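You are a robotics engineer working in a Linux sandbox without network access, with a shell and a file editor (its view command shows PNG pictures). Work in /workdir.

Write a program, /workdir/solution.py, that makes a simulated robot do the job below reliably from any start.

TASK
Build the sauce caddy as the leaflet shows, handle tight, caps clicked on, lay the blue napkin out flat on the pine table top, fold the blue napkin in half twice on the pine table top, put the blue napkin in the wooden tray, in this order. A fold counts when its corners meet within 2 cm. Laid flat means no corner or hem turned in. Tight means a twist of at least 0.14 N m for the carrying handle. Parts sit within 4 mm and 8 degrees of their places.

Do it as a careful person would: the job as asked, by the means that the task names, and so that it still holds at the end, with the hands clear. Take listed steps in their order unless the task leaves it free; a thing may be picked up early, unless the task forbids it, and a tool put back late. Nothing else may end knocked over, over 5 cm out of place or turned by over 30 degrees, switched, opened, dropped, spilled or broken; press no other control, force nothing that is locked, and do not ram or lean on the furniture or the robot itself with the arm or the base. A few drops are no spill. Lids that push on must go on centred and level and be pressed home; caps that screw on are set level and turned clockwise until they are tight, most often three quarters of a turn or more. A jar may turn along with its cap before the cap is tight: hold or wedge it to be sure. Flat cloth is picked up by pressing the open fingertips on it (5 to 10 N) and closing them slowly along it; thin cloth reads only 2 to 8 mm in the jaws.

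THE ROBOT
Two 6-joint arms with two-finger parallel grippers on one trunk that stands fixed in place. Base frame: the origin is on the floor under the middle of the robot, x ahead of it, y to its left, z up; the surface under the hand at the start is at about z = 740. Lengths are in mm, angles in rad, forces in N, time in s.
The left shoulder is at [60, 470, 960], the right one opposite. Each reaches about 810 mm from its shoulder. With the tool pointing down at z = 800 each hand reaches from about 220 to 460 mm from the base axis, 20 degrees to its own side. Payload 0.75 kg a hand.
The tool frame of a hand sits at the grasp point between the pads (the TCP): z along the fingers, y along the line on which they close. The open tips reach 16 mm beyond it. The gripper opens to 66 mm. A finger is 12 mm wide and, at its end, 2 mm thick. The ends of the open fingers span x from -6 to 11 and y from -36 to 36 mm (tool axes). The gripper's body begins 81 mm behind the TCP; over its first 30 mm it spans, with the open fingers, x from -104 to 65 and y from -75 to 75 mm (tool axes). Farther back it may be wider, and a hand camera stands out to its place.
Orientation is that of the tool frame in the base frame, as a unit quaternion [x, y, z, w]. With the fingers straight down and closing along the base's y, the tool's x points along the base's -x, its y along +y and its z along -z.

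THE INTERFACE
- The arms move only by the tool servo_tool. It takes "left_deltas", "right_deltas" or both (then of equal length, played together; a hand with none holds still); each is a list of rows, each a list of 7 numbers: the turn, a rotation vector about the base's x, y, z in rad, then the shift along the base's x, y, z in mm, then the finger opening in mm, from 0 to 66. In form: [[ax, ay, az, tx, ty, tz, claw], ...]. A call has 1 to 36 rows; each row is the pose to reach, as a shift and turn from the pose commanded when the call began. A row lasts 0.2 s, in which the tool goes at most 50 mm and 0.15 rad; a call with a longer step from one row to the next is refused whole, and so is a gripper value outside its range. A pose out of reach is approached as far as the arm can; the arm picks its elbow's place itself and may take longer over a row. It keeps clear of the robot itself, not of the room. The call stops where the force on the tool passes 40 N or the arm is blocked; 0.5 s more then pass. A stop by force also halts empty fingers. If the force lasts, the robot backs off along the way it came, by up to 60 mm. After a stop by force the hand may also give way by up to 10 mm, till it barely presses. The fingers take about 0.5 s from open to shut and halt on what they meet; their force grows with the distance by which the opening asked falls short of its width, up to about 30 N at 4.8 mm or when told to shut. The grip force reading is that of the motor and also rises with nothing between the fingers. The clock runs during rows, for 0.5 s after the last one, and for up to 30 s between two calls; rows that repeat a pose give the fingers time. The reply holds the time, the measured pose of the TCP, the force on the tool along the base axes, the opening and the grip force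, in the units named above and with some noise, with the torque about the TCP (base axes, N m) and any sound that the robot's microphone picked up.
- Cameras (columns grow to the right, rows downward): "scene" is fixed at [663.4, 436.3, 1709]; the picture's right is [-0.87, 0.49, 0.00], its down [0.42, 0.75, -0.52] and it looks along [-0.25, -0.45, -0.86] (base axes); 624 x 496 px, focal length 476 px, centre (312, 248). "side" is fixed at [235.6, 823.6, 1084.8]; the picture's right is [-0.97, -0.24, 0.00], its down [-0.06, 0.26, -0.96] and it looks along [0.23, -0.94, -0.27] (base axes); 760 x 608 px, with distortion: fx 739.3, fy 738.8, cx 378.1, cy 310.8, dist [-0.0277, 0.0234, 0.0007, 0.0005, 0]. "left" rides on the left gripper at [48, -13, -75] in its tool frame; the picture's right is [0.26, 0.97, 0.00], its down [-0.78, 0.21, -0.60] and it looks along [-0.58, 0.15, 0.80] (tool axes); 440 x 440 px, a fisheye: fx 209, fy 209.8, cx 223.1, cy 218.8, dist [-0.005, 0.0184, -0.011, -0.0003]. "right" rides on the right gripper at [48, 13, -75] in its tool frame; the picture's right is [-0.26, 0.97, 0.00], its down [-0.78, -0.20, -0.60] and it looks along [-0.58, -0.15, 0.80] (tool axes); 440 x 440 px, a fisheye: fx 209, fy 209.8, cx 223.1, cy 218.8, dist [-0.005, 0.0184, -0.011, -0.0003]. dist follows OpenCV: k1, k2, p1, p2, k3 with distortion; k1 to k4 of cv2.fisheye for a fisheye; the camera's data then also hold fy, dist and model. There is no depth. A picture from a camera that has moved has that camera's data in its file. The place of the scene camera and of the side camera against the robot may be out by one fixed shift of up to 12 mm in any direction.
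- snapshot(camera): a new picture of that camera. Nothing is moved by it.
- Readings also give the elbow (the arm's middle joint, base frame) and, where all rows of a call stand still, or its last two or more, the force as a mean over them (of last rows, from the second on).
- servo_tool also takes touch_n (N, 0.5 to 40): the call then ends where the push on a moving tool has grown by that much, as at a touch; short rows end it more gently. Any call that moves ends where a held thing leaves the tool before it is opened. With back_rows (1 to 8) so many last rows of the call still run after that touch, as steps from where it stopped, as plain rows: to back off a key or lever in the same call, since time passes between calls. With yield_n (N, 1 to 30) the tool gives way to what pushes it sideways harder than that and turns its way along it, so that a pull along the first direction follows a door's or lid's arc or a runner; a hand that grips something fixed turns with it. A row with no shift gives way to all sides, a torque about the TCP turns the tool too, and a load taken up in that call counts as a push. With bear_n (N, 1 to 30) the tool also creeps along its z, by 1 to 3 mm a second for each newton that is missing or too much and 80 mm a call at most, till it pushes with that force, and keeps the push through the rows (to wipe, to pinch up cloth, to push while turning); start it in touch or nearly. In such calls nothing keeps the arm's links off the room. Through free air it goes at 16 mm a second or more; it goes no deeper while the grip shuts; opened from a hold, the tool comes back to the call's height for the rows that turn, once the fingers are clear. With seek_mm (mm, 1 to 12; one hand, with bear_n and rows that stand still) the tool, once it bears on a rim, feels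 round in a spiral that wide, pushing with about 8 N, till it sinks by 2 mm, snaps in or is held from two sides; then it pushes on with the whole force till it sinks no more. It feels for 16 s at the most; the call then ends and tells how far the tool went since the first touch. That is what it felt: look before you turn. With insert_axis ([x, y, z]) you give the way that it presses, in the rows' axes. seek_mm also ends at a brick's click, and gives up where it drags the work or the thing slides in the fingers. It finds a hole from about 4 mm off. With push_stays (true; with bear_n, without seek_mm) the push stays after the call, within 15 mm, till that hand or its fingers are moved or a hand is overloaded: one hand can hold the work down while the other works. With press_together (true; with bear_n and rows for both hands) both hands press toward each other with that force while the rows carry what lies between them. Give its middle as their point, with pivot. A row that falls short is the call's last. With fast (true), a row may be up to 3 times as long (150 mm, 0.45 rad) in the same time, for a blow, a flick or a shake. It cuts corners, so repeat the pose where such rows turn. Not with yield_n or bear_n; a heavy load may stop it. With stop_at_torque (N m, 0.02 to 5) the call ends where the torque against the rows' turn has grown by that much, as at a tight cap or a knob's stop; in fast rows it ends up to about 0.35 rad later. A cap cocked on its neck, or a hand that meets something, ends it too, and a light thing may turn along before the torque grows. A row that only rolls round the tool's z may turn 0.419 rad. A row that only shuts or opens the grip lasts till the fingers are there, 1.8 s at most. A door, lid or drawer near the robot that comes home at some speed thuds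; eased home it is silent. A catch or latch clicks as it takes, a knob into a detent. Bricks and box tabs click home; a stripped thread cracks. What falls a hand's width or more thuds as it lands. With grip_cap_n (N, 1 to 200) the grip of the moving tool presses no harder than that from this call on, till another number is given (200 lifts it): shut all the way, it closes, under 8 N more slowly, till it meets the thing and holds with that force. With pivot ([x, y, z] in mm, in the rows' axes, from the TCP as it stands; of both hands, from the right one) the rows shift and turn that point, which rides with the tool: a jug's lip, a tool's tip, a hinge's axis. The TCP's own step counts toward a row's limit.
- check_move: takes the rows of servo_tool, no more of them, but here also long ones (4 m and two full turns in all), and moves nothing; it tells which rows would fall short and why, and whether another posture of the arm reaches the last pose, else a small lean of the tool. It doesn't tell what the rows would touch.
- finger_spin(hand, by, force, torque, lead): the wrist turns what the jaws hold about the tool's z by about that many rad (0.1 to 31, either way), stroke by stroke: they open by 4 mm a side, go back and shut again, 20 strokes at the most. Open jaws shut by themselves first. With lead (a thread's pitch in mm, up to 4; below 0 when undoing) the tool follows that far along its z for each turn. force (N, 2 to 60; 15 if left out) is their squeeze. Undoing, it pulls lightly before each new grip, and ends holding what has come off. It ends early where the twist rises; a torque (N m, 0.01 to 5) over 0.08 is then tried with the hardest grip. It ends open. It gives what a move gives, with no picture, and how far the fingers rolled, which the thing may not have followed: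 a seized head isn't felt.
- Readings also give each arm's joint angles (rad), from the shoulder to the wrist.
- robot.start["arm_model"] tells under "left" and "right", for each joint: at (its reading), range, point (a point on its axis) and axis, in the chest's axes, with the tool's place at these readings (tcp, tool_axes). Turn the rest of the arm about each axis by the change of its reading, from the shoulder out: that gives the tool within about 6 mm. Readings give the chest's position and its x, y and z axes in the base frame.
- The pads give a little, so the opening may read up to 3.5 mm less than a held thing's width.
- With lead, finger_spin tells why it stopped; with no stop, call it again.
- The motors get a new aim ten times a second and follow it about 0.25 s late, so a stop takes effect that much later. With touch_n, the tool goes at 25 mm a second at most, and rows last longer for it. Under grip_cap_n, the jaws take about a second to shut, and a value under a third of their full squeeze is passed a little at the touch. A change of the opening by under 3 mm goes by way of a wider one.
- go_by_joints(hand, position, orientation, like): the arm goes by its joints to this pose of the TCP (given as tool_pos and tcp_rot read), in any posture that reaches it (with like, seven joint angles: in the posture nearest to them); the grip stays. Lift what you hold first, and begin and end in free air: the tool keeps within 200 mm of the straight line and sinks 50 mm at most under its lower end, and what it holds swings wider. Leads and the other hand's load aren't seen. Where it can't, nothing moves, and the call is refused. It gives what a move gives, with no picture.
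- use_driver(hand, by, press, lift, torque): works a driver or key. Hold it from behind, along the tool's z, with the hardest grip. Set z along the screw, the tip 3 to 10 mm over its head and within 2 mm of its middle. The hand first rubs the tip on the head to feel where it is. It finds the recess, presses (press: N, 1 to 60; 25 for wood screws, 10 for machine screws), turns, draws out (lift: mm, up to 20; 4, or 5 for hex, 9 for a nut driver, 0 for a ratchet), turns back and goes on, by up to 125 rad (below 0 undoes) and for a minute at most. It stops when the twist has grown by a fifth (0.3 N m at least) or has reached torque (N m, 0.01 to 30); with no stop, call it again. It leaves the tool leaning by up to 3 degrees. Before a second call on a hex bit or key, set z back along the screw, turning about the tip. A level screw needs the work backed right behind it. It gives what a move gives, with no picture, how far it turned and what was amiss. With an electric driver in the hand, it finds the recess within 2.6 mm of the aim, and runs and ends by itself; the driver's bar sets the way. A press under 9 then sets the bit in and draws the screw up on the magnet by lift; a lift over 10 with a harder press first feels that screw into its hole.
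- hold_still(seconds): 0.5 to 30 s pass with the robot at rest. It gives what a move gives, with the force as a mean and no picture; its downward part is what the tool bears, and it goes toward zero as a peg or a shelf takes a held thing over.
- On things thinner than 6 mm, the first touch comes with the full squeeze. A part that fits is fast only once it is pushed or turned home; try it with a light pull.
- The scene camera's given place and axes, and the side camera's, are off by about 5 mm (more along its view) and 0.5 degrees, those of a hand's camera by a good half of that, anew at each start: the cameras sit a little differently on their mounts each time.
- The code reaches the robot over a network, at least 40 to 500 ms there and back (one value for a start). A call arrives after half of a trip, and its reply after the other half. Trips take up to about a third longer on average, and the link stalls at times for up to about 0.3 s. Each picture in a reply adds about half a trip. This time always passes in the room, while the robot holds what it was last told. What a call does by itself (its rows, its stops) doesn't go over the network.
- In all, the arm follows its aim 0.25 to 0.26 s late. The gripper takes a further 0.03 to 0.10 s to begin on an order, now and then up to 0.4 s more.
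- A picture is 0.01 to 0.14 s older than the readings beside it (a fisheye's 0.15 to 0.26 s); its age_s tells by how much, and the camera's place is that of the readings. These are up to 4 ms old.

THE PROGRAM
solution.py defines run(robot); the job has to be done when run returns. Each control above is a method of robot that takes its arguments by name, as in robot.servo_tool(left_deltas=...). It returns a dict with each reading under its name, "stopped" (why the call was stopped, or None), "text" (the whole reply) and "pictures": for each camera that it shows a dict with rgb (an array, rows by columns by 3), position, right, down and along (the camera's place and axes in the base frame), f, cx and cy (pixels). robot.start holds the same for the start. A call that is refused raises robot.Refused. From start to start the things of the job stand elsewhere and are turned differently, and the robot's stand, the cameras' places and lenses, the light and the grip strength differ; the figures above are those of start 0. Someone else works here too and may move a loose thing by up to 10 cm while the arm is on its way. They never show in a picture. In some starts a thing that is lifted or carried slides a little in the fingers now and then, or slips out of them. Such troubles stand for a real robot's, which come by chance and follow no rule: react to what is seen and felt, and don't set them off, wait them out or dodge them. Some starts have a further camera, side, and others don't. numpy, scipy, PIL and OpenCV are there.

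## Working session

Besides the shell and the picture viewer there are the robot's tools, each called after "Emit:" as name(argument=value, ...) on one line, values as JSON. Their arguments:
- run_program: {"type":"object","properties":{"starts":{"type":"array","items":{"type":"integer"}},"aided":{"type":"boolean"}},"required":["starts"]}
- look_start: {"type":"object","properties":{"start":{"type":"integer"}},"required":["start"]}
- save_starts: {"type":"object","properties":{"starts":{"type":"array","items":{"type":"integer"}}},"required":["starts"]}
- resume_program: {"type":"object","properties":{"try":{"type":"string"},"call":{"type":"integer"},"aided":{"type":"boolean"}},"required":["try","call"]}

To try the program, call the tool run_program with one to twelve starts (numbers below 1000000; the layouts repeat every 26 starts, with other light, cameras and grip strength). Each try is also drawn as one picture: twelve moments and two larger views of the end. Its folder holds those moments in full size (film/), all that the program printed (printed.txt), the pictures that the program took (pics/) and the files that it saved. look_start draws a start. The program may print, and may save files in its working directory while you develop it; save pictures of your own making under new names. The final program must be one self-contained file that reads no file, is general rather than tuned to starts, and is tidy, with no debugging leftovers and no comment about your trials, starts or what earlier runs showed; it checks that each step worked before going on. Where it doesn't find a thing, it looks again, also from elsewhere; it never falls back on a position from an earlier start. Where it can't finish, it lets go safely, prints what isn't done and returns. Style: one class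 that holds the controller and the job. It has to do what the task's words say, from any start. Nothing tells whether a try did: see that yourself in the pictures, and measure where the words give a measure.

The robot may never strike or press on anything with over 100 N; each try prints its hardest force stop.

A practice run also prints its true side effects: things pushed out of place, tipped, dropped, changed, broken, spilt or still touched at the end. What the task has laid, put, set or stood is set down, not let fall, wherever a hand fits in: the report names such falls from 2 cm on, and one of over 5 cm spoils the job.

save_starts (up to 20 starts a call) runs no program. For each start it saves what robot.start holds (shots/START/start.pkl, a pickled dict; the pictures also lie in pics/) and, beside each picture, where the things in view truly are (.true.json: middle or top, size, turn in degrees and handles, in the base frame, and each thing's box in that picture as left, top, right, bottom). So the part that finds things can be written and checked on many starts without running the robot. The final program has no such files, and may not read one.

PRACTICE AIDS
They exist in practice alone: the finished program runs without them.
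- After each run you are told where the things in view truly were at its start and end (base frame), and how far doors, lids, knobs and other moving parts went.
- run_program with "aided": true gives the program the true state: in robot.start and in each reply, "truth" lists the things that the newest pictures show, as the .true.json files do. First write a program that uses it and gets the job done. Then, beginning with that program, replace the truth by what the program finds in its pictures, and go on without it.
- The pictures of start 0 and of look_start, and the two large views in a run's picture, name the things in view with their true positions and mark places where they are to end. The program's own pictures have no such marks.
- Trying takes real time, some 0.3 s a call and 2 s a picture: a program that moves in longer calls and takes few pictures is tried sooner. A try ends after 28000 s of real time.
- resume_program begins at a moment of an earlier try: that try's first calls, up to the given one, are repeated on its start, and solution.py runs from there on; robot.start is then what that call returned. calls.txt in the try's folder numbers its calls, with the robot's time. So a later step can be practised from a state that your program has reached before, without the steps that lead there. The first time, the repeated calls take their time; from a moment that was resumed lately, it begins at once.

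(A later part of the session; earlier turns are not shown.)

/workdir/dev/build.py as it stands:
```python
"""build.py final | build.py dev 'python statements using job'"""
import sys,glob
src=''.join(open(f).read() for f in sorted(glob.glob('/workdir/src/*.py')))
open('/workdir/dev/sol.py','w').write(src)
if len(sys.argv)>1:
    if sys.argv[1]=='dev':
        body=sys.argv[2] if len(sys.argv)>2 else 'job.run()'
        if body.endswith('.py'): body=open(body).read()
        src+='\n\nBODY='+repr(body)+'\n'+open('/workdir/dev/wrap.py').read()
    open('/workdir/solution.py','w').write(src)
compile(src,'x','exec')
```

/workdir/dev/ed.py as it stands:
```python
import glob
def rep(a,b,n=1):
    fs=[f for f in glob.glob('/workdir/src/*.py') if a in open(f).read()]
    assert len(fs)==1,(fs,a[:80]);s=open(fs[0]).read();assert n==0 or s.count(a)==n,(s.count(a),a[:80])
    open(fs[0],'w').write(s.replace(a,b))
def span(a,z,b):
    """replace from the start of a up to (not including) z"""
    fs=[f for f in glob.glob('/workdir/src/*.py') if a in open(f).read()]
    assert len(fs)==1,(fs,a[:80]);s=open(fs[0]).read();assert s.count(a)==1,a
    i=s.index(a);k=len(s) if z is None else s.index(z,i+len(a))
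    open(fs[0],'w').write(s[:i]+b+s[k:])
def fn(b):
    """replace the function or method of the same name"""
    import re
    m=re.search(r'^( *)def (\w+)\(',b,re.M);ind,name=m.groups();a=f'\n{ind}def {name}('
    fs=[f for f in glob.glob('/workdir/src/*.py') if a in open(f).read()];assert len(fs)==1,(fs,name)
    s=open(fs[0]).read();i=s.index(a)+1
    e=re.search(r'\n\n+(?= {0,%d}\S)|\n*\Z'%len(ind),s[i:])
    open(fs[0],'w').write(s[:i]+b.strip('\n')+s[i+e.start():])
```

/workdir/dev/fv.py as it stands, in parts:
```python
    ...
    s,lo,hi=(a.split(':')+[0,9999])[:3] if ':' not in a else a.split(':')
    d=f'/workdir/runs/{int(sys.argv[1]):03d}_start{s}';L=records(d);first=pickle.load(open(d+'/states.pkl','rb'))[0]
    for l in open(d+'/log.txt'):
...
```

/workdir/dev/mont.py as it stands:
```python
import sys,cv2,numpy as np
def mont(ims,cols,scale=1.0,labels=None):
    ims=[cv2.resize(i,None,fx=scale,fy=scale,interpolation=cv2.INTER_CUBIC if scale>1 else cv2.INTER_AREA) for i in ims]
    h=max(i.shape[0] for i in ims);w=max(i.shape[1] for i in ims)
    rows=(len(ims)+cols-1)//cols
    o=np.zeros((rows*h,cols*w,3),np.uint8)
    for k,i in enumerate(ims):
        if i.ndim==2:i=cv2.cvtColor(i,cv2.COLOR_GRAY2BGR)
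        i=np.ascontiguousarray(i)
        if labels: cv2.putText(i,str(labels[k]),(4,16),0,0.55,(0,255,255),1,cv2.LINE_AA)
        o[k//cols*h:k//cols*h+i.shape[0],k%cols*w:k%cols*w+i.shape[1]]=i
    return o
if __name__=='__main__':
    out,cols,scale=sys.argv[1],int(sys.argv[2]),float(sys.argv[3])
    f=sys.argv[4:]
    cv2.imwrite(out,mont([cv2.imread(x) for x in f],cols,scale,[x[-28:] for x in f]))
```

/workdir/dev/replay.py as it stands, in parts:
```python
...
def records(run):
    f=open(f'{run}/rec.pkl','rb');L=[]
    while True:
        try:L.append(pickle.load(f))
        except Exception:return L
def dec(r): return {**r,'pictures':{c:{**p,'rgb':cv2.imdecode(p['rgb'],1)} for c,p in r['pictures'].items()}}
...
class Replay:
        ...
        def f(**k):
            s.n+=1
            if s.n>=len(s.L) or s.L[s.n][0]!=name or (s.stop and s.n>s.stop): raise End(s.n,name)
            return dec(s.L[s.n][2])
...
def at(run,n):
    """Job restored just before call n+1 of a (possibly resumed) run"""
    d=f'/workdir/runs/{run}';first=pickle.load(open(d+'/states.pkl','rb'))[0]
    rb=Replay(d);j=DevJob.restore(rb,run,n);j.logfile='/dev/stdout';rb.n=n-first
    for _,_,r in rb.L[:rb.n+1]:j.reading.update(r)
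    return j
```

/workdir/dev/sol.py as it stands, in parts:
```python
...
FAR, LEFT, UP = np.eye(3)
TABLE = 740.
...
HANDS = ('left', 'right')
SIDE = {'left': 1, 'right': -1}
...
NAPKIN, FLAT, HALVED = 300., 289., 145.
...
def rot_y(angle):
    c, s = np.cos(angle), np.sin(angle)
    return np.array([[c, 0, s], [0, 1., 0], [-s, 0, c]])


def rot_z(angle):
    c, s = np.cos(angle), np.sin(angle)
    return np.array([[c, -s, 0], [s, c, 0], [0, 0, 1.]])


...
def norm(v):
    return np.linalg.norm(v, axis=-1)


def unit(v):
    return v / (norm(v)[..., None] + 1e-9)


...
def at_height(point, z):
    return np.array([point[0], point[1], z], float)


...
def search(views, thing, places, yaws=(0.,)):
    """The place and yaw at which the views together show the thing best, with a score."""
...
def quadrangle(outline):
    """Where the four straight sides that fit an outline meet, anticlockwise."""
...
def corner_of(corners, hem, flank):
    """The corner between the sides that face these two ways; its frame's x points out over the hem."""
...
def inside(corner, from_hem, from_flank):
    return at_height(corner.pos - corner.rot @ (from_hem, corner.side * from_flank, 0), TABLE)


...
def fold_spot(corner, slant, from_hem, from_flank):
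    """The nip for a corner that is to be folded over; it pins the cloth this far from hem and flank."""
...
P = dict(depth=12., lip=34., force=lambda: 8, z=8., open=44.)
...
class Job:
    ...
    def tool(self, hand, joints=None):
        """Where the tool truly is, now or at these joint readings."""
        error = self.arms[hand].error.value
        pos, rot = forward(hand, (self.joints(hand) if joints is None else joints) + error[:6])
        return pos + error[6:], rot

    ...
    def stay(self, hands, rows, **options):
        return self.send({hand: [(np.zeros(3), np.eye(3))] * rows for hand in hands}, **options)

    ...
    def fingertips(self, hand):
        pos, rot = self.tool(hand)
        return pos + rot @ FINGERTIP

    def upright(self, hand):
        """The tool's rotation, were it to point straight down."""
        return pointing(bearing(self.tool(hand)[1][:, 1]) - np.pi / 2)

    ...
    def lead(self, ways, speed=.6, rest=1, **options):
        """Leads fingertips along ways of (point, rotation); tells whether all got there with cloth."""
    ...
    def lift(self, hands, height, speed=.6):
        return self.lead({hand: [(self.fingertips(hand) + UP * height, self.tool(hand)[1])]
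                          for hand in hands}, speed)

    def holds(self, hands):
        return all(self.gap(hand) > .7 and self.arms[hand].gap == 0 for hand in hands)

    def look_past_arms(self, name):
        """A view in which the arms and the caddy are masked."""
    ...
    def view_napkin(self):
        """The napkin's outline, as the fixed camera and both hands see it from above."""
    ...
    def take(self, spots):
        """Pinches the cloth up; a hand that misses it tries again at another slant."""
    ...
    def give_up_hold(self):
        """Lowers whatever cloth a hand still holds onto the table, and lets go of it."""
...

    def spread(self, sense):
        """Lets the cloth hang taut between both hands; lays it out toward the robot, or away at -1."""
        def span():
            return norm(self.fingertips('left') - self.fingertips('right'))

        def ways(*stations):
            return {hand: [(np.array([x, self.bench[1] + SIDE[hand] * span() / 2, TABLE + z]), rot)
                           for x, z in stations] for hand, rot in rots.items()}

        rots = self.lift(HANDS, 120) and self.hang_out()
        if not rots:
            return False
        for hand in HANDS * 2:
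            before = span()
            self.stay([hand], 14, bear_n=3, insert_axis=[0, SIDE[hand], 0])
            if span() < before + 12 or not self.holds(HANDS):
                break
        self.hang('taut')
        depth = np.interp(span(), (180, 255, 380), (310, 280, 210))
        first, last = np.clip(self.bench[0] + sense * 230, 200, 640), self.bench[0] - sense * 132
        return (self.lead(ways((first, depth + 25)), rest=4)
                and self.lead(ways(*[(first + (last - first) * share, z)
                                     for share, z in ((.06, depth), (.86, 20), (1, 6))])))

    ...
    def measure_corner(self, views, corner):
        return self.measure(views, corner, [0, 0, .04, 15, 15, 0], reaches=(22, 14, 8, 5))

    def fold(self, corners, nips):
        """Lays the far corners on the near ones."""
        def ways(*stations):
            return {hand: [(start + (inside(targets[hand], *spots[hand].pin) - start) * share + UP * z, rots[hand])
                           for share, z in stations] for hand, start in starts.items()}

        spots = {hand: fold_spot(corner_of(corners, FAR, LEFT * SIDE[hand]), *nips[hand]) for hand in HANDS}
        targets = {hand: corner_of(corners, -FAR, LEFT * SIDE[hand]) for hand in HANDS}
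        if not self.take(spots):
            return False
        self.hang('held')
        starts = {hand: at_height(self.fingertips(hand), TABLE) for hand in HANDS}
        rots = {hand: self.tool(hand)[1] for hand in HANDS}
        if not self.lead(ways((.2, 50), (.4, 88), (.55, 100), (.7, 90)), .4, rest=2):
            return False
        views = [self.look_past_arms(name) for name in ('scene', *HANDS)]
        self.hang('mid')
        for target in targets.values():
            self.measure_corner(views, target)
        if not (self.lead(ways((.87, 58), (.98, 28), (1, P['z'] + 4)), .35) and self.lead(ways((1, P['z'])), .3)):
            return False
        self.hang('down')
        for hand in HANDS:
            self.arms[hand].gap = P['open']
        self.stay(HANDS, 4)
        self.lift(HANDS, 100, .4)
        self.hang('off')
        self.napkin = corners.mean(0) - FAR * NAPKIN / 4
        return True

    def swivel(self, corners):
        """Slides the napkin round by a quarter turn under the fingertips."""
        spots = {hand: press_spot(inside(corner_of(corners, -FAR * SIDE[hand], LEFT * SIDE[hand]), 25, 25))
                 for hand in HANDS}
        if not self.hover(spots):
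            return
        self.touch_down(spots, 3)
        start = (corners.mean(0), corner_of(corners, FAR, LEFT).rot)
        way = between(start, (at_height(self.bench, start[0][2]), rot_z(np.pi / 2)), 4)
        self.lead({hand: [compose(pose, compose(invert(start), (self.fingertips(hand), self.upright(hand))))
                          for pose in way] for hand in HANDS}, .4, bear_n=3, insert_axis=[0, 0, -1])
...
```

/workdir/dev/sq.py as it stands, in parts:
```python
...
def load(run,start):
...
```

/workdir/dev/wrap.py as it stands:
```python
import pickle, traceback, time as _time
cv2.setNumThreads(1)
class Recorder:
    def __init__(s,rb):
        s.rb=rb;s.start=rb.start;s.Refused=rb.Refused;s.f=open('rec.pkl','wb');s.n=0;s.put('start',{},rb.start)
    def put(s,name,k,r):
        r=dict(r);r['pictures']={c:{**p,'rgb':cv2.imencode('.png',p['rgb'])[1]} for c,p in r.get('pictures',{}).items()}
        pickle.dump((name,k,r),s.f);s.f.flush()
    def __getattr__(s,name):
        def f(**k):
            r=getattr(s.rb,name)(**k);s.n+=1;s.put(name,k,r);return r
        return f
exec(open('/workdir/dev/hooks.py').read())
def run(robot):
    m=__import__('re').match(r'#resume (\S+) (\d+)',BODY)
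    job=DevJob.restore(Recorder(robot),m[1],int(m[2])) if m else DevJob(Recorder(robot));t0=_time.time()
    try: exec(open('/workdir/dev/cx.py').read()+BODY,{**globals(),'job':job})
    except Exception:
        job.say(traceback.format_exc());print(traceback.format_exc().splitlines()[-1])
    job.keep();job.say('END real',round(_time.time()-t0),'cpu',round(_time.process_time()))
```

```bash
cd /workdir/dev; cat > sa.py <<'E'
"""sa.py runs: corners after spreads relative to the fingertips at release (along travel, outward, z)"""
from replay import *
import re
for run in sys.argv[1:]:
  for d in sorted(glob.glob(f'/workdir/runs/{int(run):03d}_start*'),key=lambda d:int(d.split('start')[1])):
    H=None;n=None
    for l in open(d+'/log.txt'):
        if m:=re.search(r'> spread \((-?1)',l):sense=int(m[1]);H=n=None
        if m:=re.search(r'HANG taut (\[\[.*?\]\]).*tips \[(.*?)\] \[(.*?)\] span (\S+)',l):H=np.array(eval(m[1]));T=[np.array(m[k].split(),float) for k in (2,3)];span=float(m[4])
        if m:=re.search(r'^(\d+) .*= spread True',l):n=int(m[1])
        if n and (m:=re.search(r'NAP (\w+) (\[.*\]\]) open (\d+)',l)):
            C=np.array(eval(m[2]),float)
            k=[norm(H-t).argmin() for t in T]
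            if int(m[3])>85 and span>255:
                j=at(os.path.basename(d),n);o=[];f=[]
                free=sorted(set(range(4))-set(k),key=lambda i:-C[i,1])
                for h,i,e,t in zip(HANDS,k,free,T):
                    p=at_height(j.fingertips(h),TABLE);S=np.array([-sense,SIDE[h],1])
                    o.append('%s->%s'%(' '.join('%3d'%x for x in (H[i]-t)*S),' '.join('%3d'%x for x in (C[i]-p)*S)));f.append(' '.join('%4d'%x for x in (C[e]-p)*S))
                print(run,d.split('start')[1].rjust(3),str(n).rjust(3),'%+d'%sense,m[3],int(span),'|',' | '.join(o),'||',' | '.join(f))
            n=None
E
python3 sa.py 56 58
```

```text
56   8 175 -1 99 282 |  -3   6  18-> 18   5   9 |   0   7  11->  6   4   8 || -273   14    1 | -278   -2    1
56   8 400 -1 97 263 |  -5  11  17->  8   4  18 |   3   1  13-> 11   0  15 || -270   -5    1 | -265   32    4
56  34 289 -1 98 275 |   1   1  -2-> 17   4   1 |   2   8  11-> 11   2   7 || -268   19    1 | -276   -5    1
56  60 236 -1 97 277 |  -1   6   9-> 13   3   6 |   3   9  12-> 17   8   1 || -272   -3   11 | -269   11    1
56  86 147 +1 95 264 |   4   7  12-> 36  -3   4 | -11  20  13-> 23  22   8 || -253   -7    1 | -230   -4    1
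56  86 178 +1 97 280 |   1   9   5-> 28   3   1 |  -1   2  -1-> 32  -7   1 || -260   -7    1 | -245    7   13
56 112 301 -1 99 281 |  -3   4  16-> 16   1  14 |   0   7   9-> 11   4   6 || -273   18    5 | -277   -5    1
56 138 482 +1 95 259 |  -1  -3  -2-> 29 -13   2 |  -6  15  -2-> 21  19   1 || -233  -70    1 | -250   44    1
56 164 204 +1 96 263 |  -5   5  -3-> 24   5   3 |  -5   9  12-> 22   8  13 || -251    6    8 | -246   -6   20
56 164 264 +1 96 279 |   6  -1  18-> 43  -7   7 |  -3   5  -2-> 21   7   1 || -238  -15   20 | -247    0   13
56 164 296 +1 99 287 |   7  -3  21-> 33 -10   5 |  -8  13  10-> 27   6   6 || -254   -3   11 | -265  -10    3
56 190 213 -1 96 257 |  -1   6   6-> 12  27  10 |   2   8   9-> 11  -4  11 || -257   36   17 | -276   -8    1
56 190 486 +1 97 263 |  -8  14  -3-> 26   6  11 |  -3   1  13-> 25   5   8 || -256    9    1 | -263    7    1
56 216 149 -1 99 283 |   0  -2  16-> 19  -1  14 |   0  12   8-> 12   6   3 || -272   13    1 | -272   -8    1
56 216 361 +1 88 262 | -11  -6 -36-> 23   3   1 |  -3   4  18-> 23  -5  23 || -205   20    1 | -240  -13    5
56 216 392 -1 97 269 |   0  -2   2-> 18   5   1 |  -1  13   8->  8   9  10 || -264   22    1 | -261  -18   21
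56 216 454 +1 97 258 |  -8  12  23->  7  24  19 |  -3   5   9-> 27 -10   4 || -277   18    1 | -252   -2    1
56 242 174 -1 97 268 |   3  -7  -4-> 16  -2   4 |  -2  12  15->  6  13  12 || -262   20    3 | -280    0    9
56 268 196 +1 96 267 |  -3  -1  -7-> 39  -5   1 |  -1   6   3-> 24  11   1 || -227  -16   25 | -253   15    1
56 268 279 +1 97 272 |   1  -6  -1-> 25   3   1 |   8   0 -11-> 36   1   1 || -234  -17   24 | -245   10    1
56 268 370 +1 97 262 |  -2   0  -2-> 28  -4   2 |   6  11  -9-> 30  20   1 || -237  -20   25 | -252   18    1
56 268 427 +1 96 266 |  -2   2  -2-> 28   1   1 |   7   5 -10-> 34  10   1 || -244   -9   16 | -251    5    1
56 268 460 -1 99 266 |   9   7  -6-> 26  19   7 |  -3  16   7-> 11   7   5 || -265   19    1 | -272    2    1
56 294 329 -1 98 284 |  -4   8  10->  7   5   6 |  -1   9   9->  9   3   4 || -281   -8    1 | -271    6    1
56 294 362 +1 97 258 |  -2   2 -20-> 18  17   1 |  -2   4  11-> 26  -2   1 || -244   49    1 | -268  -20    8
56 294 420 +1 88 283 |   6   0   7-> 24  -2   1 |  -2   3  10-> 24   3   4 || -213  -36    1 | -209    0    1
58   8 151 +1 98 287 |   2  -3   3-> 15  -3   4 |  -2   7  10-> 22   0   7 || -270  -17    1 | -237  -30    1
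58   8 177 +1 97 268 |   1  -4  -1-> 27   1   1 |   2   7 -10-> 22   5   1 || -255    4    1 | -260   11    6
58   8 204 -1 97 283 |   0  -2  -2->  9  -1   1 |  -2  10  10-> 10   3   3 || -269   18    1 | -277  -14    3
58   8 228 +1 100 260 |   1   5  -9-> 19  11   1 |  -4   9  10-> 28   7   1 || -266   21    1 | -258   -4    1
58   8 393 +1 96 257 |  -5   3   5-> 21   1   7 |  -5  12   7-> 14  17  10 || -260  -12    5 | -268   26    1
58  34 146 -1 97 258 |  -5   9   2->  5  12  15 |   3   4   7-> 11   5  10 || -275   23    1 | -270    5    1
58  34 170 +1 97 281 |  -1   6   9-> 26  -3   8 |  -3   2  -3-> 20   0   1 || -252  -27   16 | -252   17    5
58  34 221 -1 97 256 |   2  -4  -1-> 24   4   2 |   4   3   4-> 14  -2   1 || -242    5   18 | -266   10    2
58  34 271 +1 98 266 |   2   2  23-> 33 -10  14 |  -7   5  10-> 19  17  17 || -247   17    1 | -245  -23    1
58  34 295 +1 94 258 |  -2  11   8-> 27  10   5 |  -2  -1  -2-> 29  13   1 || -234  -26    1 | -197   25    1
58  34 433 +1 97 272 |   3  -7   0-> 24  10   1 |  -7  11   9-> 23  -5   8 || -235   -7    1 | -264   -4    1
58  34 459 +1 97 264 |   9  -4   7-> 37  -1  10 |  -6   6  -3-> 13  10  10 || -248   31    1 | -246  -35    1
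58  60 148 +1 93 277 |   3  -3  16-> 40 -12   7 |  -4  -1   0-> 20   7   1 || -248   -2    1 | -253    0    1
58  60 173 +1 96 271 |  -6  11   8-> 24   1   1 |  -6   5   8-> 17   0   9 || -264   -4    1 | -262    7    1
58  60 317 -1 96 278 |   0   7   8->  8   7   4 |   4   5  -2-> 13  -1   1 || -275  -18    7 | -267   28    2
58  60 459 +1 94 273 |  -3   1  -1-> 28  -8   1 |  -8  14  -3-> 23  12   1 || -258   13    3 | -257  -21   10
58  60 485 +1 95 271 |   3  -9   2-> 23   0   1 |  -5   2  -1-> 15  -5   1 || -245    3   10 | -268   -4    3
58  86 158 +1 88 284 |   4   0   5-> 16  -1   6 |  -3  10  10-> 29   1   2 || -252   -3   12 | -198  -15    1
58  86 206 -1 97 264 |  -3   1   8->  9   0   9 |   0   3   9->  1  11   9 || -270   30    4 | -287   -9    1
58  86 230 +1 97 270 |   0   0  -2-> 21   0   1 |  -4  10   7-> 25   5   8 || -260   14    4 | -236  -29    1
58  86 254 +1 96 259 |  -2  14  12-> 35   5   3 |   1   0  -2-> 20   6   1 || -228  -32    1 | -254   28    7
58  86 334 -1 96 263 |  -2   0  10->  9   1   1 |  -1   6   4->  8  -3  15 || -259   46    1 | -269  -43    1
58  86 358 +1 94 261 |   4  -4  -3-> 24   2   1 |  -1   0  -1-> 32  -4   1 || -241  -19    5 | -240   30   14
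58  86 383 -1 95 264 |  -4   4   2->  8   3   1 |  -4  12   9-> 10   5   8 || -253   42    1 | -268  -30    1
58  86 407 +1 96 263 |   0   3  -1-> 31   0   1 |   0  -2   5-> 25   9   3 || -215  -24    0 | -252   18    7
58 112 171 -1 94 266 |   1  -3  -2->  1  -4  20 |  -1 -16 -21-> -4 -27   1 || -266  -12    2 | -244   34    1
58 112 205 +1 93 282 |   3   0   7-> 38 -16   6 |   2  -6  -2-> 21  12   1 || -239  -27   17 | -198  -17    1
58 138 148 -1 95 275 |  -1   3  18-> 20   0  10 |   1   7  -3-> -5   5   1 || -263   14    1 | -267    0    1
58 138 243 +1 94 258 |   3   2  21-> 28   2  22 |  12  -2  -2-> 26   1   2 || -251    8    1 | -256   11    1
58 138 269 -1 97 273 |   0   1  -2->  3  -1   1 |   3   5  -2-> 14   1   1 || -268   -8   19 | -268   11    3
58 138 295 +1 97 256 |  -3   3  12-> 20  15   7 |  -2   1   0-> 21   2   1 || -252   17   18 | -260    2    1
58 138 400 +1 98 283 |   1  -2   0-> 22  -6   1 |  -4  10   9-> 22   2   9 || -256   10    1 | -259  -15   11
58 164 142 +1 94 282 |  -1   5  10-> 26 -11   1 |   0   9   6-> 25  10   2 || -246  -17    6 | -251   -4    1
58 164 176 +1 96 266 |  -4   5   3-> 23 -12   7 |   1  -2  13-> 26  11   7 || -252   -2    1 | -259   12    2
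58 164 200 -1 96 268 |   2  -5  -5-> 15  -1   1 |   3   2  -1-> 15   2   1 || -251   -8    7 | -265    9    6
58 164 422 -1 96 264 |   5  -9  11-> 14  -1  14 |   0   7  -2->  0   0   7 || -271   17    1 | -276    3    1
58 190 159 +1 96 268 |  -2   1  -4-> 30   9   1 |   0  -4   6-> 24   1   1 || -237  -28   18 | -260   17    9
58 190 184 +1 95 265 |   0  -1  -2-> 22   0   1 |  -1  -2   0-> 16   6  13 || -253   37    1 | -243  -38   18
58 190 209 +1 96 270 |  -5  11   7-> 31  -7   3 |   0  -2  -1-> 24   1   2 || -240  -48   18 | -250   28   12
58 190 259 +1 97 264 |  -1   6  19-> 31   6  12 |  13  -6  21-> 29   0  18 || -245  -17    1 | -249   17    1
58 190 283 +1 97 259 |   2   4  22-> 21  12  17 |  -2  -2   0-> 28   8   1 || -263   18    8 | -246   -2    1
58 190 308 +1 97 268 |  -2   7  12-> 28  -1  10 |   4  -1  16-> 23   2  20 || -250  -27    1 | -250   27    1
58 190 336 -1 97 266 |   2  -2  -2->  7  -2   0 |   4   1  -3-> 18   2   1 || -257   35    6 | -258  -21   21
58 190 360 +1 97 260 |  -1   5   9-> 22   1   4 | -12  26  16-> 19  17  19 || -257  -25    1 | -265   35    1
58 190 387 +1 98 262 |  -2   4  17->  9   5  20 |  -4   3  -1-> 18  10  12 || -277    8    6 | -249    5    1
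58 190 412 +1 96 271 |  -6  14   8-> 34   0   6 |  18   4 -13-> 33   6   2 || -247  -38    1 | -245   28   10
58 190 439 +1 96 260 |   1  -3   0-> 35 -10   1 |  -9   7  11-> 27  13   8 || -237   27    8 | -254  -12    8
58 216 132 +1 95 267 | -10  11  -5-> 24   4  10 |  -2   4  -1-> 24   1   1 || -242  -14   20 | -262   15    9
58 216 156 +1 96 269 |  -1  -1   0-> 17   5   1 |  -5  10  10-> 23   5   5 || -260   18   10 | -255  -24   20
58 216 372 -1 96 270 |  -4  11   7-> 13   0   6 |   3   2   1-> 11   6   5 || -263  -30   11 | -265   39    1
58 216 446 -1 97 265 |  -2   2   9-> 10   1   9 |   2   6  10-> 11  11   2 || -269  -14   18 | -264   26   13
58 216 470 +1 98 269 |  -4   9   4-> 33  -4   5 |   2  -1  19-> 19   4  20 || -247  -11    3 | -253   11   13
58 242 137 -1 98 274 |  -2   8  13-> 11   6   5 |   3   1  -2->  9   9   7 || -280   -2    1 | -275   19    1
58 242 291 -1 97 255 | -13  22  -8->  5  28   6 |   4  -3  11->  7  -3  13 || -277   10    1 | -275   21    4
58 268 131 +1 98 274 |  -3   9   8-> 28   0   4 |   0   2  -2-> 23   1   1 || -259   -4    1 | -259   15    1
58 268 292 -1 96 260 |   0  -6   6-> 12  -2   9 |  -4   8  -3->  2  11   3 || -270   10    1 | -256   16    1
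58 268 316 +1 90 279 |   0   2   8-> 26   2   1 |  -3   6  -8-> 21  -3   1 || -211  -19    1 | -248    7    3
58 268 340 -1 94 266 |  -1   0  -5-> -3 -25   1 |  -1  17   0->  5  11   1 || -241   40    1 | -256  -21    1
58 268 375 +1 98 260 |   5 -14   4-> 24   6  14 |  -2   4  -2-> 23   0   1 || -232  -20    1 | -254   10    1
58 268 399 +1 97 257 |  -1  -1   4-> 15   9   1 |  -8  18   6-> 27  11   2 || -257   20   13 | -233  -25    1
58 268 424 +1 97 268 |   3  -1  20-> 37  -9   8 |   1   3  -1-> 16  14   1 || -223  -30    1 | -257   14    1
58 268 448 +1 98 264 |   9  -4  -1-> 20  -5   1 |  -6  18   7-> 28  13   4 || -258   17    8 | -233  -27    1
58 268 473 +1 97 261 |  -4  10  11-> 34   0   5 |  -9   8   1->  9  17   1 || -229  -30    1 | -261   23    1
58 294 249 +1 98 277 |   4   0  14-> 22  -8  21 |  -3   8  12-> 21   6  11 || -259    5    1 | -258  -15   23
58 294 274 -1 98 267 |  -1   2  -1->  5   3   1 |  -2  14  20-> 17   0  13 || -260   14   14 | -270   -2    8
58 294 300 +1 98 273 |   4   1  10-> 15   3  11 |  -5   8  17-> 27   3  11 || -269    0   13 | -262    2    1
58 294 443 +1 92 269 |   0   1   0-> 24   4   8 |   2  -5   7-> 27 -23   6 || -254  -56    1 | -212   55    1
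58 294 470 +1 95 268 |  -1   5  -6-> 22   2   1 |   3  -1  -3-> 30   6   1 || -254   13    1 | -221  -31    8
```

```bash
cd /workdir/dev; cat mp.py sm.py; grep -n "HANG\|fold" ../runs/058_start242/log.txt | cut -c1-230 | sed -n 3,16p; ls ../runs/056_start242/pics | sed -n 60,110p | tr '\n' ' '
```

```text
"""mp.py run start:n:h ... : hover + mid-pinch pictures of a hand"""
from replay import *
run=sys.argv[1];rows=[]
for a in sys.argv[2:]:
    s,n,h=a.split(':')[:3];n=int(n);h={'l':'left','r':'right'}[h]
    d=f'/workdir/runs/{int(run):03d}_start{s}';L=records(d);first=pickle.load(open(d+'/states.pkl','rb'))[0];ims=[]
    for i in range(n-first,n-first+25):
        name,k,r=L[i]
        if name=='snapshot' and h in r['pictures'] and len(ims)<4:
            im=dec(r)['pictures'][h]['rgb'][...,::-1][125:265,150:300] if ims else dec(r)['pictures'][h]['rgb'][...,::-1][90:258,135:315]
            im=cv2.resize(im,(240,224),interpolation=cv2.INTER_CUBIC);im=(255*(im/255)**.7).astype(np.uint8)
            cv2.putText(im,f'{a} {i+first}',(3,14),0,.45,(0,0,255));ims.append(im)
    rows.append(np.hstack(ims+[0*ims[0]]*(4-len(ims))))
rows+=[0*rows[0]]*(len(rows)%2);cv2.imwrite("/workdir/v/a.png",np.vstack([np.hstack(rows[i:i+2]) for i in range(0,len(rows),2)]))
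"""sm.py run size cols start[:from[:to]] ..."""
import sys,cv2,numpy as np
from sq import load,tile
a=sys.argv;S,C=int(a[2]),int(a[3]);L=[]
for x in a[4:]:
    p=x.split(':');O=load(a[1],p[0])[slice(*(int(v) if v else None for v in (p[1:]+['',''])[:2]))]
    L+=[tile(o,S) for o in O]
    if len(O)>C//2:L+=[L[0]*0]*(-len(L)%C)
L+=[L[0]*0]*(-len(L)%C)
cv2.imwrite('/workdir/v/a.png',np.vstack([np.hstack(L[i:i+C]) for i in range(0,len(L),C)]))
97:143 t356 STEP fold_across
98:143 t356 > fold ([[561.6, -164.0, 742.0], [552.0, 123.0, 742.0], [264.6, 104.3, 742.0], [274.0, -178.2, 742.0]],{left:(1.57,9,21),right:(1.57,9,21)})
111:155 t380 HANG held [[559, -151, 757], [276, -177, 741], [270, 117, 741], [549, 105, 761]] [] tips [549. 104. 746.] [ 551. -153.  746.] span 257.1 Fy -3.7 1.1 g 1.9 1.7
112:160 t385 HANG mid [[377, -151, 853], [272, -177, 741], [270, 117, 741], [359, 87, 857]] [] tips [360.  85. 842.] [ 369. -152.  841.] span 238.0 Fy -4.0 2.7 g 1.9 1.7
115:163 t393 HANG down [[287, -158, 761], [265, -176, 741], [266, 114, 740], [279, 97, 762]] [('10', 35), ('32', 31)] tips [278.  96. 746.] [ 279. -161.  748.] span 256.8 Fy 2.4 -1.1 g 1.9 1.7
116:166 t398 HANG off [[294, -174, 747], [266, -177, 741], [267, 115, 741], [298, 88, 749]] [('10', 29), ('32', 42)] tips [279.  91. 850.] [ 279. -158.  849.] span 249.7 Fy -0.2 0.5 g 44.4 44.4
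117:166 t398 = fold True gaps 44.4 44.4
122:170 t404 STEP fold_along
128:179 t429 HANG swivelled [[565, -47, 746], [568, -78, 741], [271, -76, 741], [297, -45, 742]] [('10', 32), ('32', 40)] tips [301. -57. 742.] [542.  13. 743.] span 250.5 Fy 6.6 -3.2 g 0.0 0.0
132:184 t439 > fold ([[567.2, -78.6, 742.0], [568.3, 34.0, 742.0], [274.1, 34.0, 742.0], [276.9, -83.4, 742.0]],{left:(0.79,18,18),right:(1.57,13,27)})
145:196 t462 HANG held [[571, -45, 747], [571, -75, 741], [286, -65, 741], [311, -34, 745]] [('10', 31), ('32', 40)] tips [559.  19. 746.] [561. -62. 749.] span 80.3 Fy -2.2 2.4 g 2.6 2.1
146:201 t467 HANG mid [[391, -45, 836], [419, 11, 768], [279, -63, 741], [305, -33, 744]] [('32', 40)] tips [372.  11. 835.] [376. -55. 842.] span 66.3 Fy -2.7 2.8 g 2.1 2.1
149:204 t475 HANG down [[306, -41, 745], [371, -1, 758], [265, -61, 740], [291, -35, 742]] [('20', 46), ('30', 16), ('32', 37)] tips [301.  33. 747.] [293. -53. 747.] span 87.0 Fy 2.0 -2.0 g 2.1 1.9
151:207 t480 HANG off [[301, -24, 750], [367, -1, 757], [268, -77, 741], [290, -49, 742]] [('20', 63), ('30', 28), ('32', 36)] tips [305.  29. 832.] [292. -48. 836.] span 78.2 Fy -3.4 1.0 g 44.1 44.2
078_right.png 089_scene.json 089_scene.png 090_left.json 090_left.png 091_right.json 091_right.png 096_left.json 096_left.png 102_left.json 102_left.png 104_left.json 104_left.png 106_left.json 106_left.png 117_scene.json 117_scene.png 118_left.json 118_left.png 119_right.json 119_right.png 124_left.json 124_left.png 129_left.json 129_left.png 132_left.json 132_left.png 134_left.json 134_left.png 144_scene.json 144_scene.png 145_left.json 145_left.png 146_right.json 146_right.png 149_left.json 149_left.png 150_right.json 150_right.png 157_left.json 157_left.png 158_right.json 158_right.png 160_left.json 160_left.png 161_right.json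 161_right.png 163_left.json 163_left.png 164_right.json 164_right.png 
```

```bash
cd /workdir/dev; cat > hm.py <<'E'
"""hm.py run size cols start:from:to ... : all pictures in a range of calls, hand ones cropped"""
from replay import *
ims=[];sz=int(sys.argv[2]);cols=int(sys.argv[3]);want=os.environ.get('CAM','left right').split()
for a in sys.argv[4:]:
    s,lo,hi=a.split(':');d=f'/workdir/runs/{int(sys.argv[1]):03d}_start{s}';L=records(d);first=pickle.load(open(d+'/states.pkl','rb'))[0]
    for i in range(int(lo),min(int(hi)+1,len(L)+first)):
        if L[i-first][0]=='snapshot':
            for c,p in dec(L[i-first][2])['pictures'].items():
                if c in want:
                    im=p['rgb'][...,::-1];im=im[20:300,80:360] if c in HANDS else im
                    im=(255*(cv2.resize(im,(sz,sz),interpolation=cv2.INTER_CUBIC)/255)**.8).astype(np.uint8);cv2.putText(im,f'{s}:{i} {c}',(2,11),0,.4,(0,0,255));ims.append(im)
ims+=[0*ims[0]]*(-len(ims)%cols)
cv2.imwrite('/workdir/v/a.png',np.vstack([np.hstack(ims[i:i+cols]) for i in range(0,len(ims),cols)]))
E
python3 hm.py 56 400 4 216:175:181 242:200:207 268:513:519 8:228:234 164:349:355 86:230:240
```

```text
(no output)
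```

View /workdir/v/a.png

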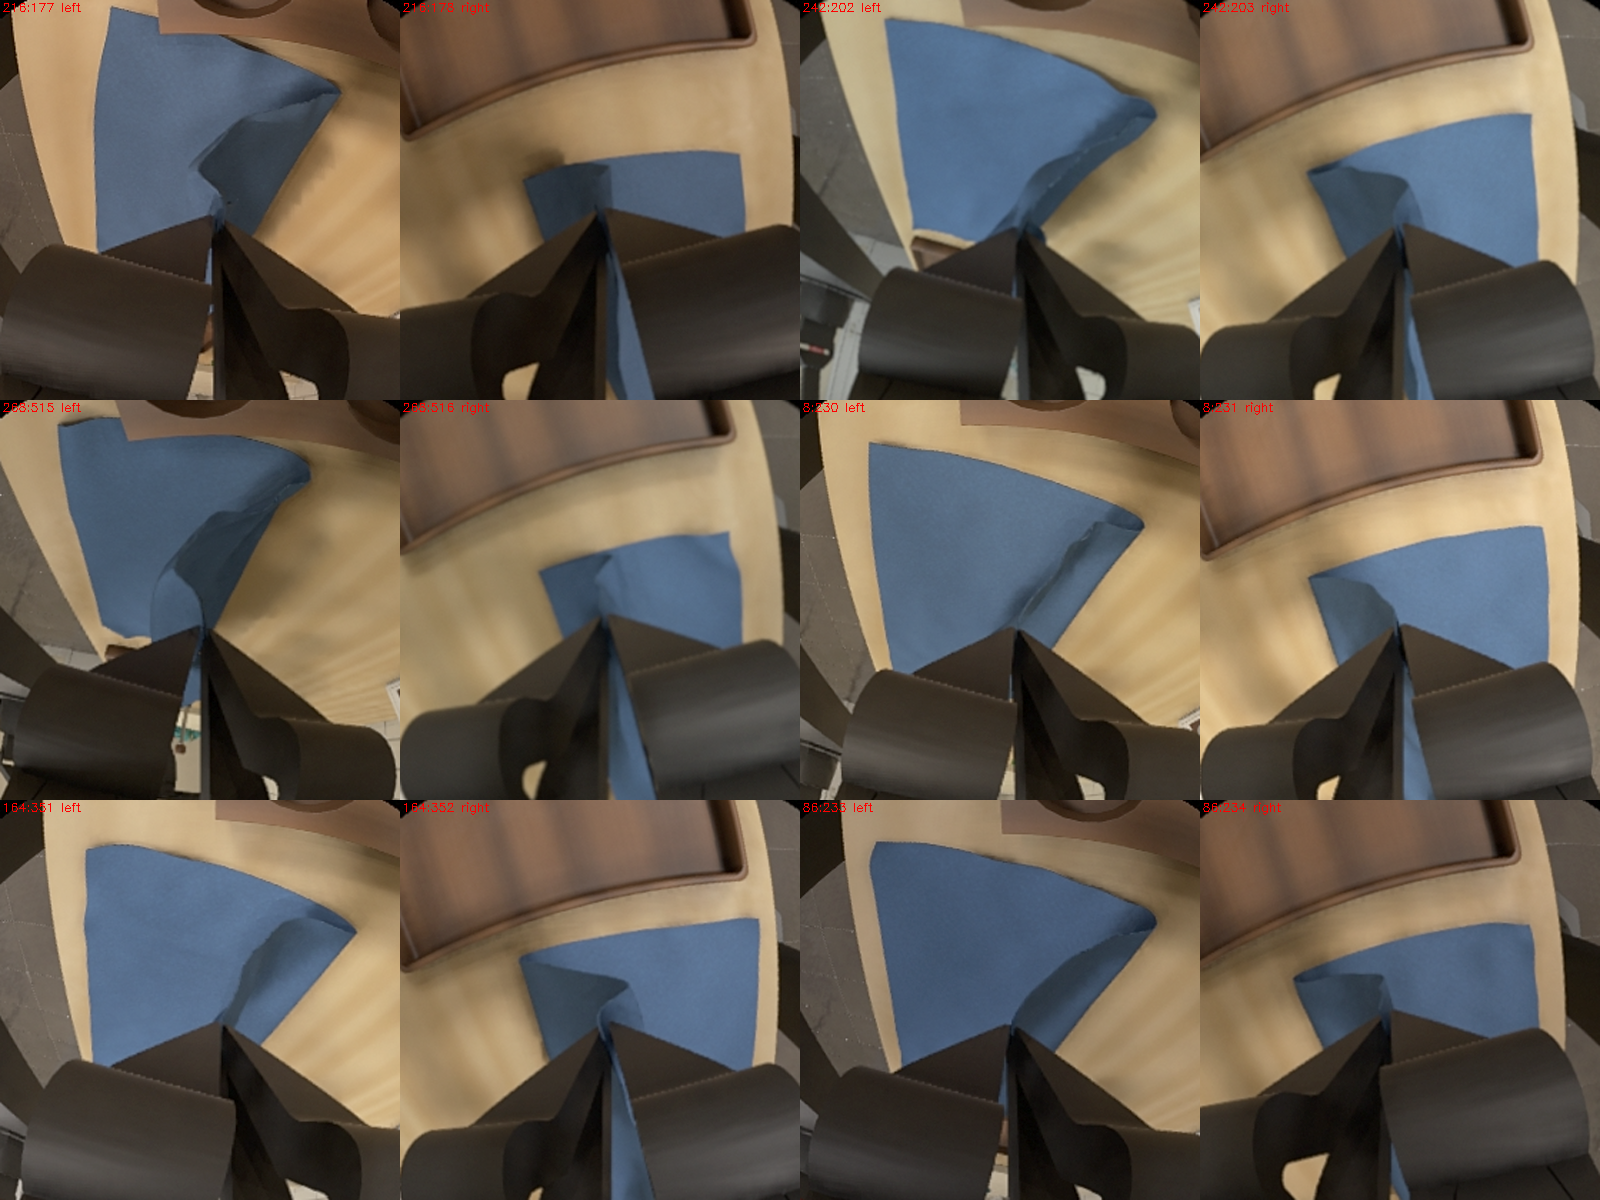

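```bash
cd /workdir/dev; cp -r ../src src_bak6; cat > e.py <<'E'
from ed import *
fn('''
    def fold(self, corners, nips):
        """Lays the far corners on the near ones."""
        def ways(*stations):
            ends = {hand: inside(targets[hand], P['aim'], 0) for hand in HANDS}
            half = unit(ends['left'] - ends['right']) * self.span() / 2
            end = (ends['left'] + ends['right']) / 2
            return {hand: [(start + (end - start) * share + half * SIDE[hand] + UP * z, rots[hand])
                           for share, z in stations] for hand in HANDS}

        spots = {hand: fold_spot(corner_of(corners, FAR, LEFT * SIDE[hand]), *nips[hand]) for hand in HANDS}
        targets = {hand: corner_of(corners, -FAR, LEFT * SIDE[hand]) for hand in HANDS}
        if not self.take(spots):
            return False
        self.hang('held')
        start = at_height(self.fingertips('left') + self.fingertips('right'), 2 * TABLE) / 2
        rots = {hand: self.tool(hand)[1] for hand in HANDS}
        if not self.lead(ways(*P['up']), .4, rest=2):
            return False
        self.tauten()
        views = [self.look_past_arms(name) for name in ('scene', *HANDS)]
        for target in targets.values():
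            self.measure_corner(views, target)
        if not self.lead(ways(*P['over']), .35):
            return False
        self.hang('mid')
        if not (self.lead(ways(*P['down']), .35) and self.lead(ways((1, P['z'])), .3)):
            return False
        self.hang('down')
        for hand in HANDS:
            self.arms[hand].gap = P['open']
        self.stay(HANDS, 4)
        if P['wipe']:
            self.hang('open')
            self.lead({hand: [(self.fingertips(hand) + targets[hand].rot @ (a, targets[hand].side * b, z), rots[hand]) for a, b, z in P['wipe']] for hand in HANDS}, .3)
        self.lift(HANDS, 100, .4)
        self.hang('off')
        self.napkin = corners.mean(0) - FAR * NAPKIN / 4
        return True
''')
span('''        def span():
''','''        def ways(*stations):
            return {hand: [(np.array([x,''','')
span('''        for hand in HANDS * 2:
            before = span()''','''        depth = np.interp''','''        self.tauten()
''')
rep("SIDE[hand] * span() / 2","SIDE[hand] * self.span() / 2")
rep("np.interp(span(),","np.interp(self.span(),")
rep('''    def spread(self, sense):''','''    def span(self):
        return norm(self.fingertips('left') - self.fingertips('right'))

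    def tauten(self):
        """Draws the hands apart until the cloth between them is taut."""
        for hand in HANDS * 2:
            before = self.span()
            self.stay([hand], 14, bear_n=3, insert_axis=[0, SIDE[hand], 0])
            if self.span() < before + 12 or not self.holds(HANDS):
                break
        self.hang('taut')

    def spread(self, sense):''')
E
python3 e.py; cat > t.py <<'E'
#resume 056_start216 155
D,H=np.pi/4,np.pi/2
P.update(aim=10,up=[(.2,60),(.4,120),(.5,140)],over=[(.6,112),(.8,58)],down=[(.95,22),(1,12)],z=7,open=16.,wipe=[(18,12,0)])
c=quadrangle(job.view_napkin())
job.say('STEP fold_across');job.fold(c,dict(left=(D,13,13),right=(D,13,13)));job.give_up_hold();job.view_napkin()
E
python3 build.py dev t.py
```

```text
(no output)
```

Emit:
resume_program(try="056_start216", call=155, aided=true)

```text
start 216: the program ran to its end; ended at 357 s after 37 calls; force stops 0; side effects: none; picture: runs/059_start216/film.png
truly, at the start (base frame, mm): sauce caddy middle [387.0, 189.0, 760.0], turned 14.0 degrees; red squeeze bottle middle [521.0, 262.0, 787.0], turned -5.0 degrees; yellow squeeze bottle middle [565.0, 385.0, 787.0], turned -21.0 degrees; green squeeze bottle middle [473.0, 333.0, 787.0], turned -176.0 degrees; salt shaker middle [587.0, -340.0, 778.0], turned 22.0 degrees; carrying handle middle [523.0, -261.0, 811.0], turned -173.0 degrees; red nozzle cap middle [544.0, 456.0, 756.0], turned 23.0 degrees; yellow nozzle cap middle [427.0, 426.0, 756.0], turned -20.0 degrees; green nozzle cap middle [573.0, -16.0, 756.0], turned -116.0 degrees; blue napkin middle [447.0, -52.0, 761.0], its own corners [[450.0, -18.0, 741.0], [419.0, -131.0, 742.0], [411.0, -1.0, 741.0], [507.0, 41.0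, 740.0]], 19% lying open; pine table top top [590.0, 0.0, 740.0], turned 90.0 degrees; tray top [377.0, -354.0, 745.0], turned -91.0 degrees; wooden tray middle [377.0, -354.0, 751.0], turned -91.0 degrees
truly, at the end (base frame, mm): sauce caddy middle [387.0, 193.0, 760.0], turned 13.0 degrees; red squeeze bottle middle [521.0, 262.0, 787.0], turned -5.0 degrees; yellow squeeze bottle middle [565.0, 385.0, 787.0], turned -21.0 degrees; green squeeze bottle middle [473.0, 333.0, 787.0], turned -176.0 degrees; salt shaker middle [587.0, -340.0, 778.0], turned 22.0 degrees; carrying handle middle [429.0, -625.0, 811.0], turned 141.0 degrees; red nozzle cap middle [544.0, 456.0, 756.0], turned 23.0 degrees; yellow nozzle cap middle [427.0, 426.0, 756.0], turned -20.0 degrees; green nozzle cap middle [554.0, -627.0, 756.0], turned -99.0 degrees; blue napkin middle [336.0, -46.0, 742.0], its own corners [[307.0, -191.0, 767.0], [297.0, -190.0, 741.0], [254.0, 92.0, 741.0], [284.0, 82.0, 761.0]], 46% lying open; pine table top top [590.0, 0.0, 740.0], turned 90.0 degrees; tray top [377.0, -354.0, 745.0], turned -91.0 degrees; wooden tray middle [377.0, -354.0, 751.0], turned -91.0 degrees
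```

```bash
cd /workdir/dev; cat > ff <<'E'
#!/bin/bash
# ff run: log + side views + final top view
grep -h "HANG\|NAP\|LANDED\|AIM\|STOP\|Error\|measure corner\|False" ../runs/0$1_start*/log.txt | cut -c1-210
MM=${MM:-330} python3 fv.py $1 500 3 $(ls -d ../runs/0$1_start* | sed 's/.*start//')
python3 - <<F
import cv2,glob,numpy as np
a=cv2.imread('../v/a.png');T=[cv2.resize(cv2.imread(f)[45:-45,45:-45],(300,300)) for f in sorted(glob.glob('../runs/0$1_start*/top_*.png'))][-(a.shape[0]//300):]
T+=[0*a[:300,:300]]*(a.shape[0]//300-len(T));cv2.imwrite('../v/a.png',np.hstack([a,np.vstack(T)]))
F
E
chmod +x ff; ./ff 59
```

```text
159 t307 NAP view [[560, -207, 743], [275, -192, 741], [274, 96, 741], [566, 81, 754]] open 99 754.0 []
162 t312 AIM left [ 3.3 -4.8  0. ] 1.1 dip 0.03 25.384776310850228 0.0
163 t312 AIM right [ 1.3 -1.7  0. ] -2.1 dip 0.03 25.384776310850228 0.0
168 t321 LANDED {'left': array([ 2.6, -3.4,  2.7]), 'right': array([0. , 0.5, 2.7])}
171 t325 HANG held [[550, -194, 758], [289, -198, 741], [286, 91, 741], [554, 72, 763]] [] tips [554.  75. 745.] [ 553. -190.  754.] span 265.1 Fy -3.7 2.2 g 1.6 1.6
175 t337 HANG taut [[416, -187, 893], [300, -192, 741], [265, 93, 741], [419, 89, 908]] [] tips [418.  92. 890.] [ 417. -183.  888.] span 275.1 Fy -7.0 5.6 g 1.6 1.6
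178 t337   measure corner [268.1  97.2 742. ] d [-8.3  0.2 -0. ] axis [ 0. -0.] share 0.80 
178 t337   measure corner [ 295.4 -195.1  742. ] d [19.   0.5 -0. ] axis [ 0. -0.] share 0.74 
180 t342 HANG mid [[354, -193, 803], [300, -193, 741], [265, 93, 741], [333, 87, 820]] [] tips [334.  89. 802.] [ 356. -190.  798.] span 279.6 Fy -4.8 4.0 g 1.6 1.6
183 t346 HANG down [[302, -191, 755], [298, -188, 740], [255, 95, 741], [276, 89, 764]] [('10', 16), ('32', 32)] tips [277.  91. 746.] [ 305. -188.  748.] span 280.3 Fy -4.4 3.9 g 1.6 1.6
185 t348 HANG open [[298, -197, 761], [297, -188, 740], [254, 92, 741], [284, 82, 761]] [('10', 23), ('32', 37)] tips [276.  91. 746.] [ 307. -192.  746.] span 284.5 Fy -0.1 0.6 g 15.6 15.4
188 t353 HANG off [[307, -191, 767], [297, -190, 741], [254, 92, 741], [284, 82, 761]] [('10', 28), ('32', 37)] tips [262. 106. 843.] [ 291. -204.  849.] span 311.4 Fy 0.1 0.9 g 15.6 15.4
192 t356 NAP view [[307, -191, 767], [297, -190, 741], [254, 92, 741], [284, 82, 761]] open 46 767.0 [('10', 28), ('32', 37)]
```

View /workdir/v/a.png

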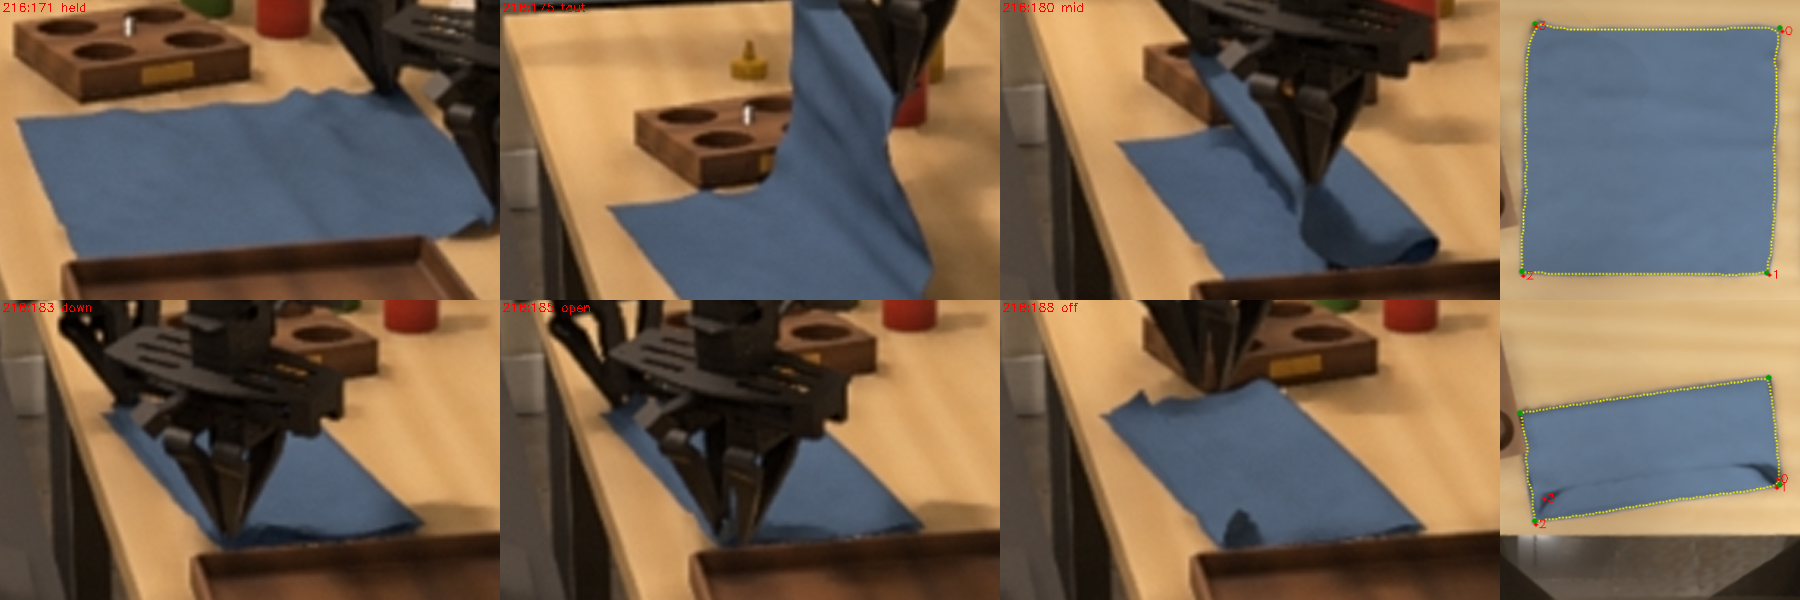

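```bash
cd /workdir/dev; cat > e.py <<'E'
from ed import *
rep('''        rots = {hand: self.tool(hand)[1] for hand in HANDS}
        if not self.lead(ways(*P['up']), .4, rest=2):
            return False
        self.tauten()
''','''        rots = {hand: self.tool(hand)[1] for hand in HANDS}
        first = ways(P['up'][0])
        rots = {hand: rot_y(-P['tilt']) @ rot_z(-SIDE[hand] * P['spin']) @ self.upright(hand) for hand in HANDS}
        if not self.lead({hand: first[hand] + way for hand, way in ways(*P['up'][1:]).items()}, .4, rest=2):
            return False
        self.tauten(P['pull'])
''')
rep("def tauten(self):","def tauten(self, force=3):")
rep("self.stay([hand], 14, bear_n=3,","self.stay([hand], 14, bear_n=force,")
E
python3 e.py; cat > t.py <<'E'
#resume 056_start216 155
D,H=np.pi/4,np.pi/2
P.update(aim=10,up=[(.2,60),(.4,110),(.5,125)],over=[(.6,105),(.8,55)],down=[(.95,22),(1,12)],z=7,open=16.,wipe=[(18,12,0)],pull=7,tilt=.35,spin=1.)
c=quadrangle(job.view_napkin())
job.say('STEP fold_across');job.fold(c,dict(left=(.4,16,9),right=(.4,16,9)));job.give_up_hold();job.view_napkin()
E
python3 build.py dev t.py
```

```text
(no output)
```

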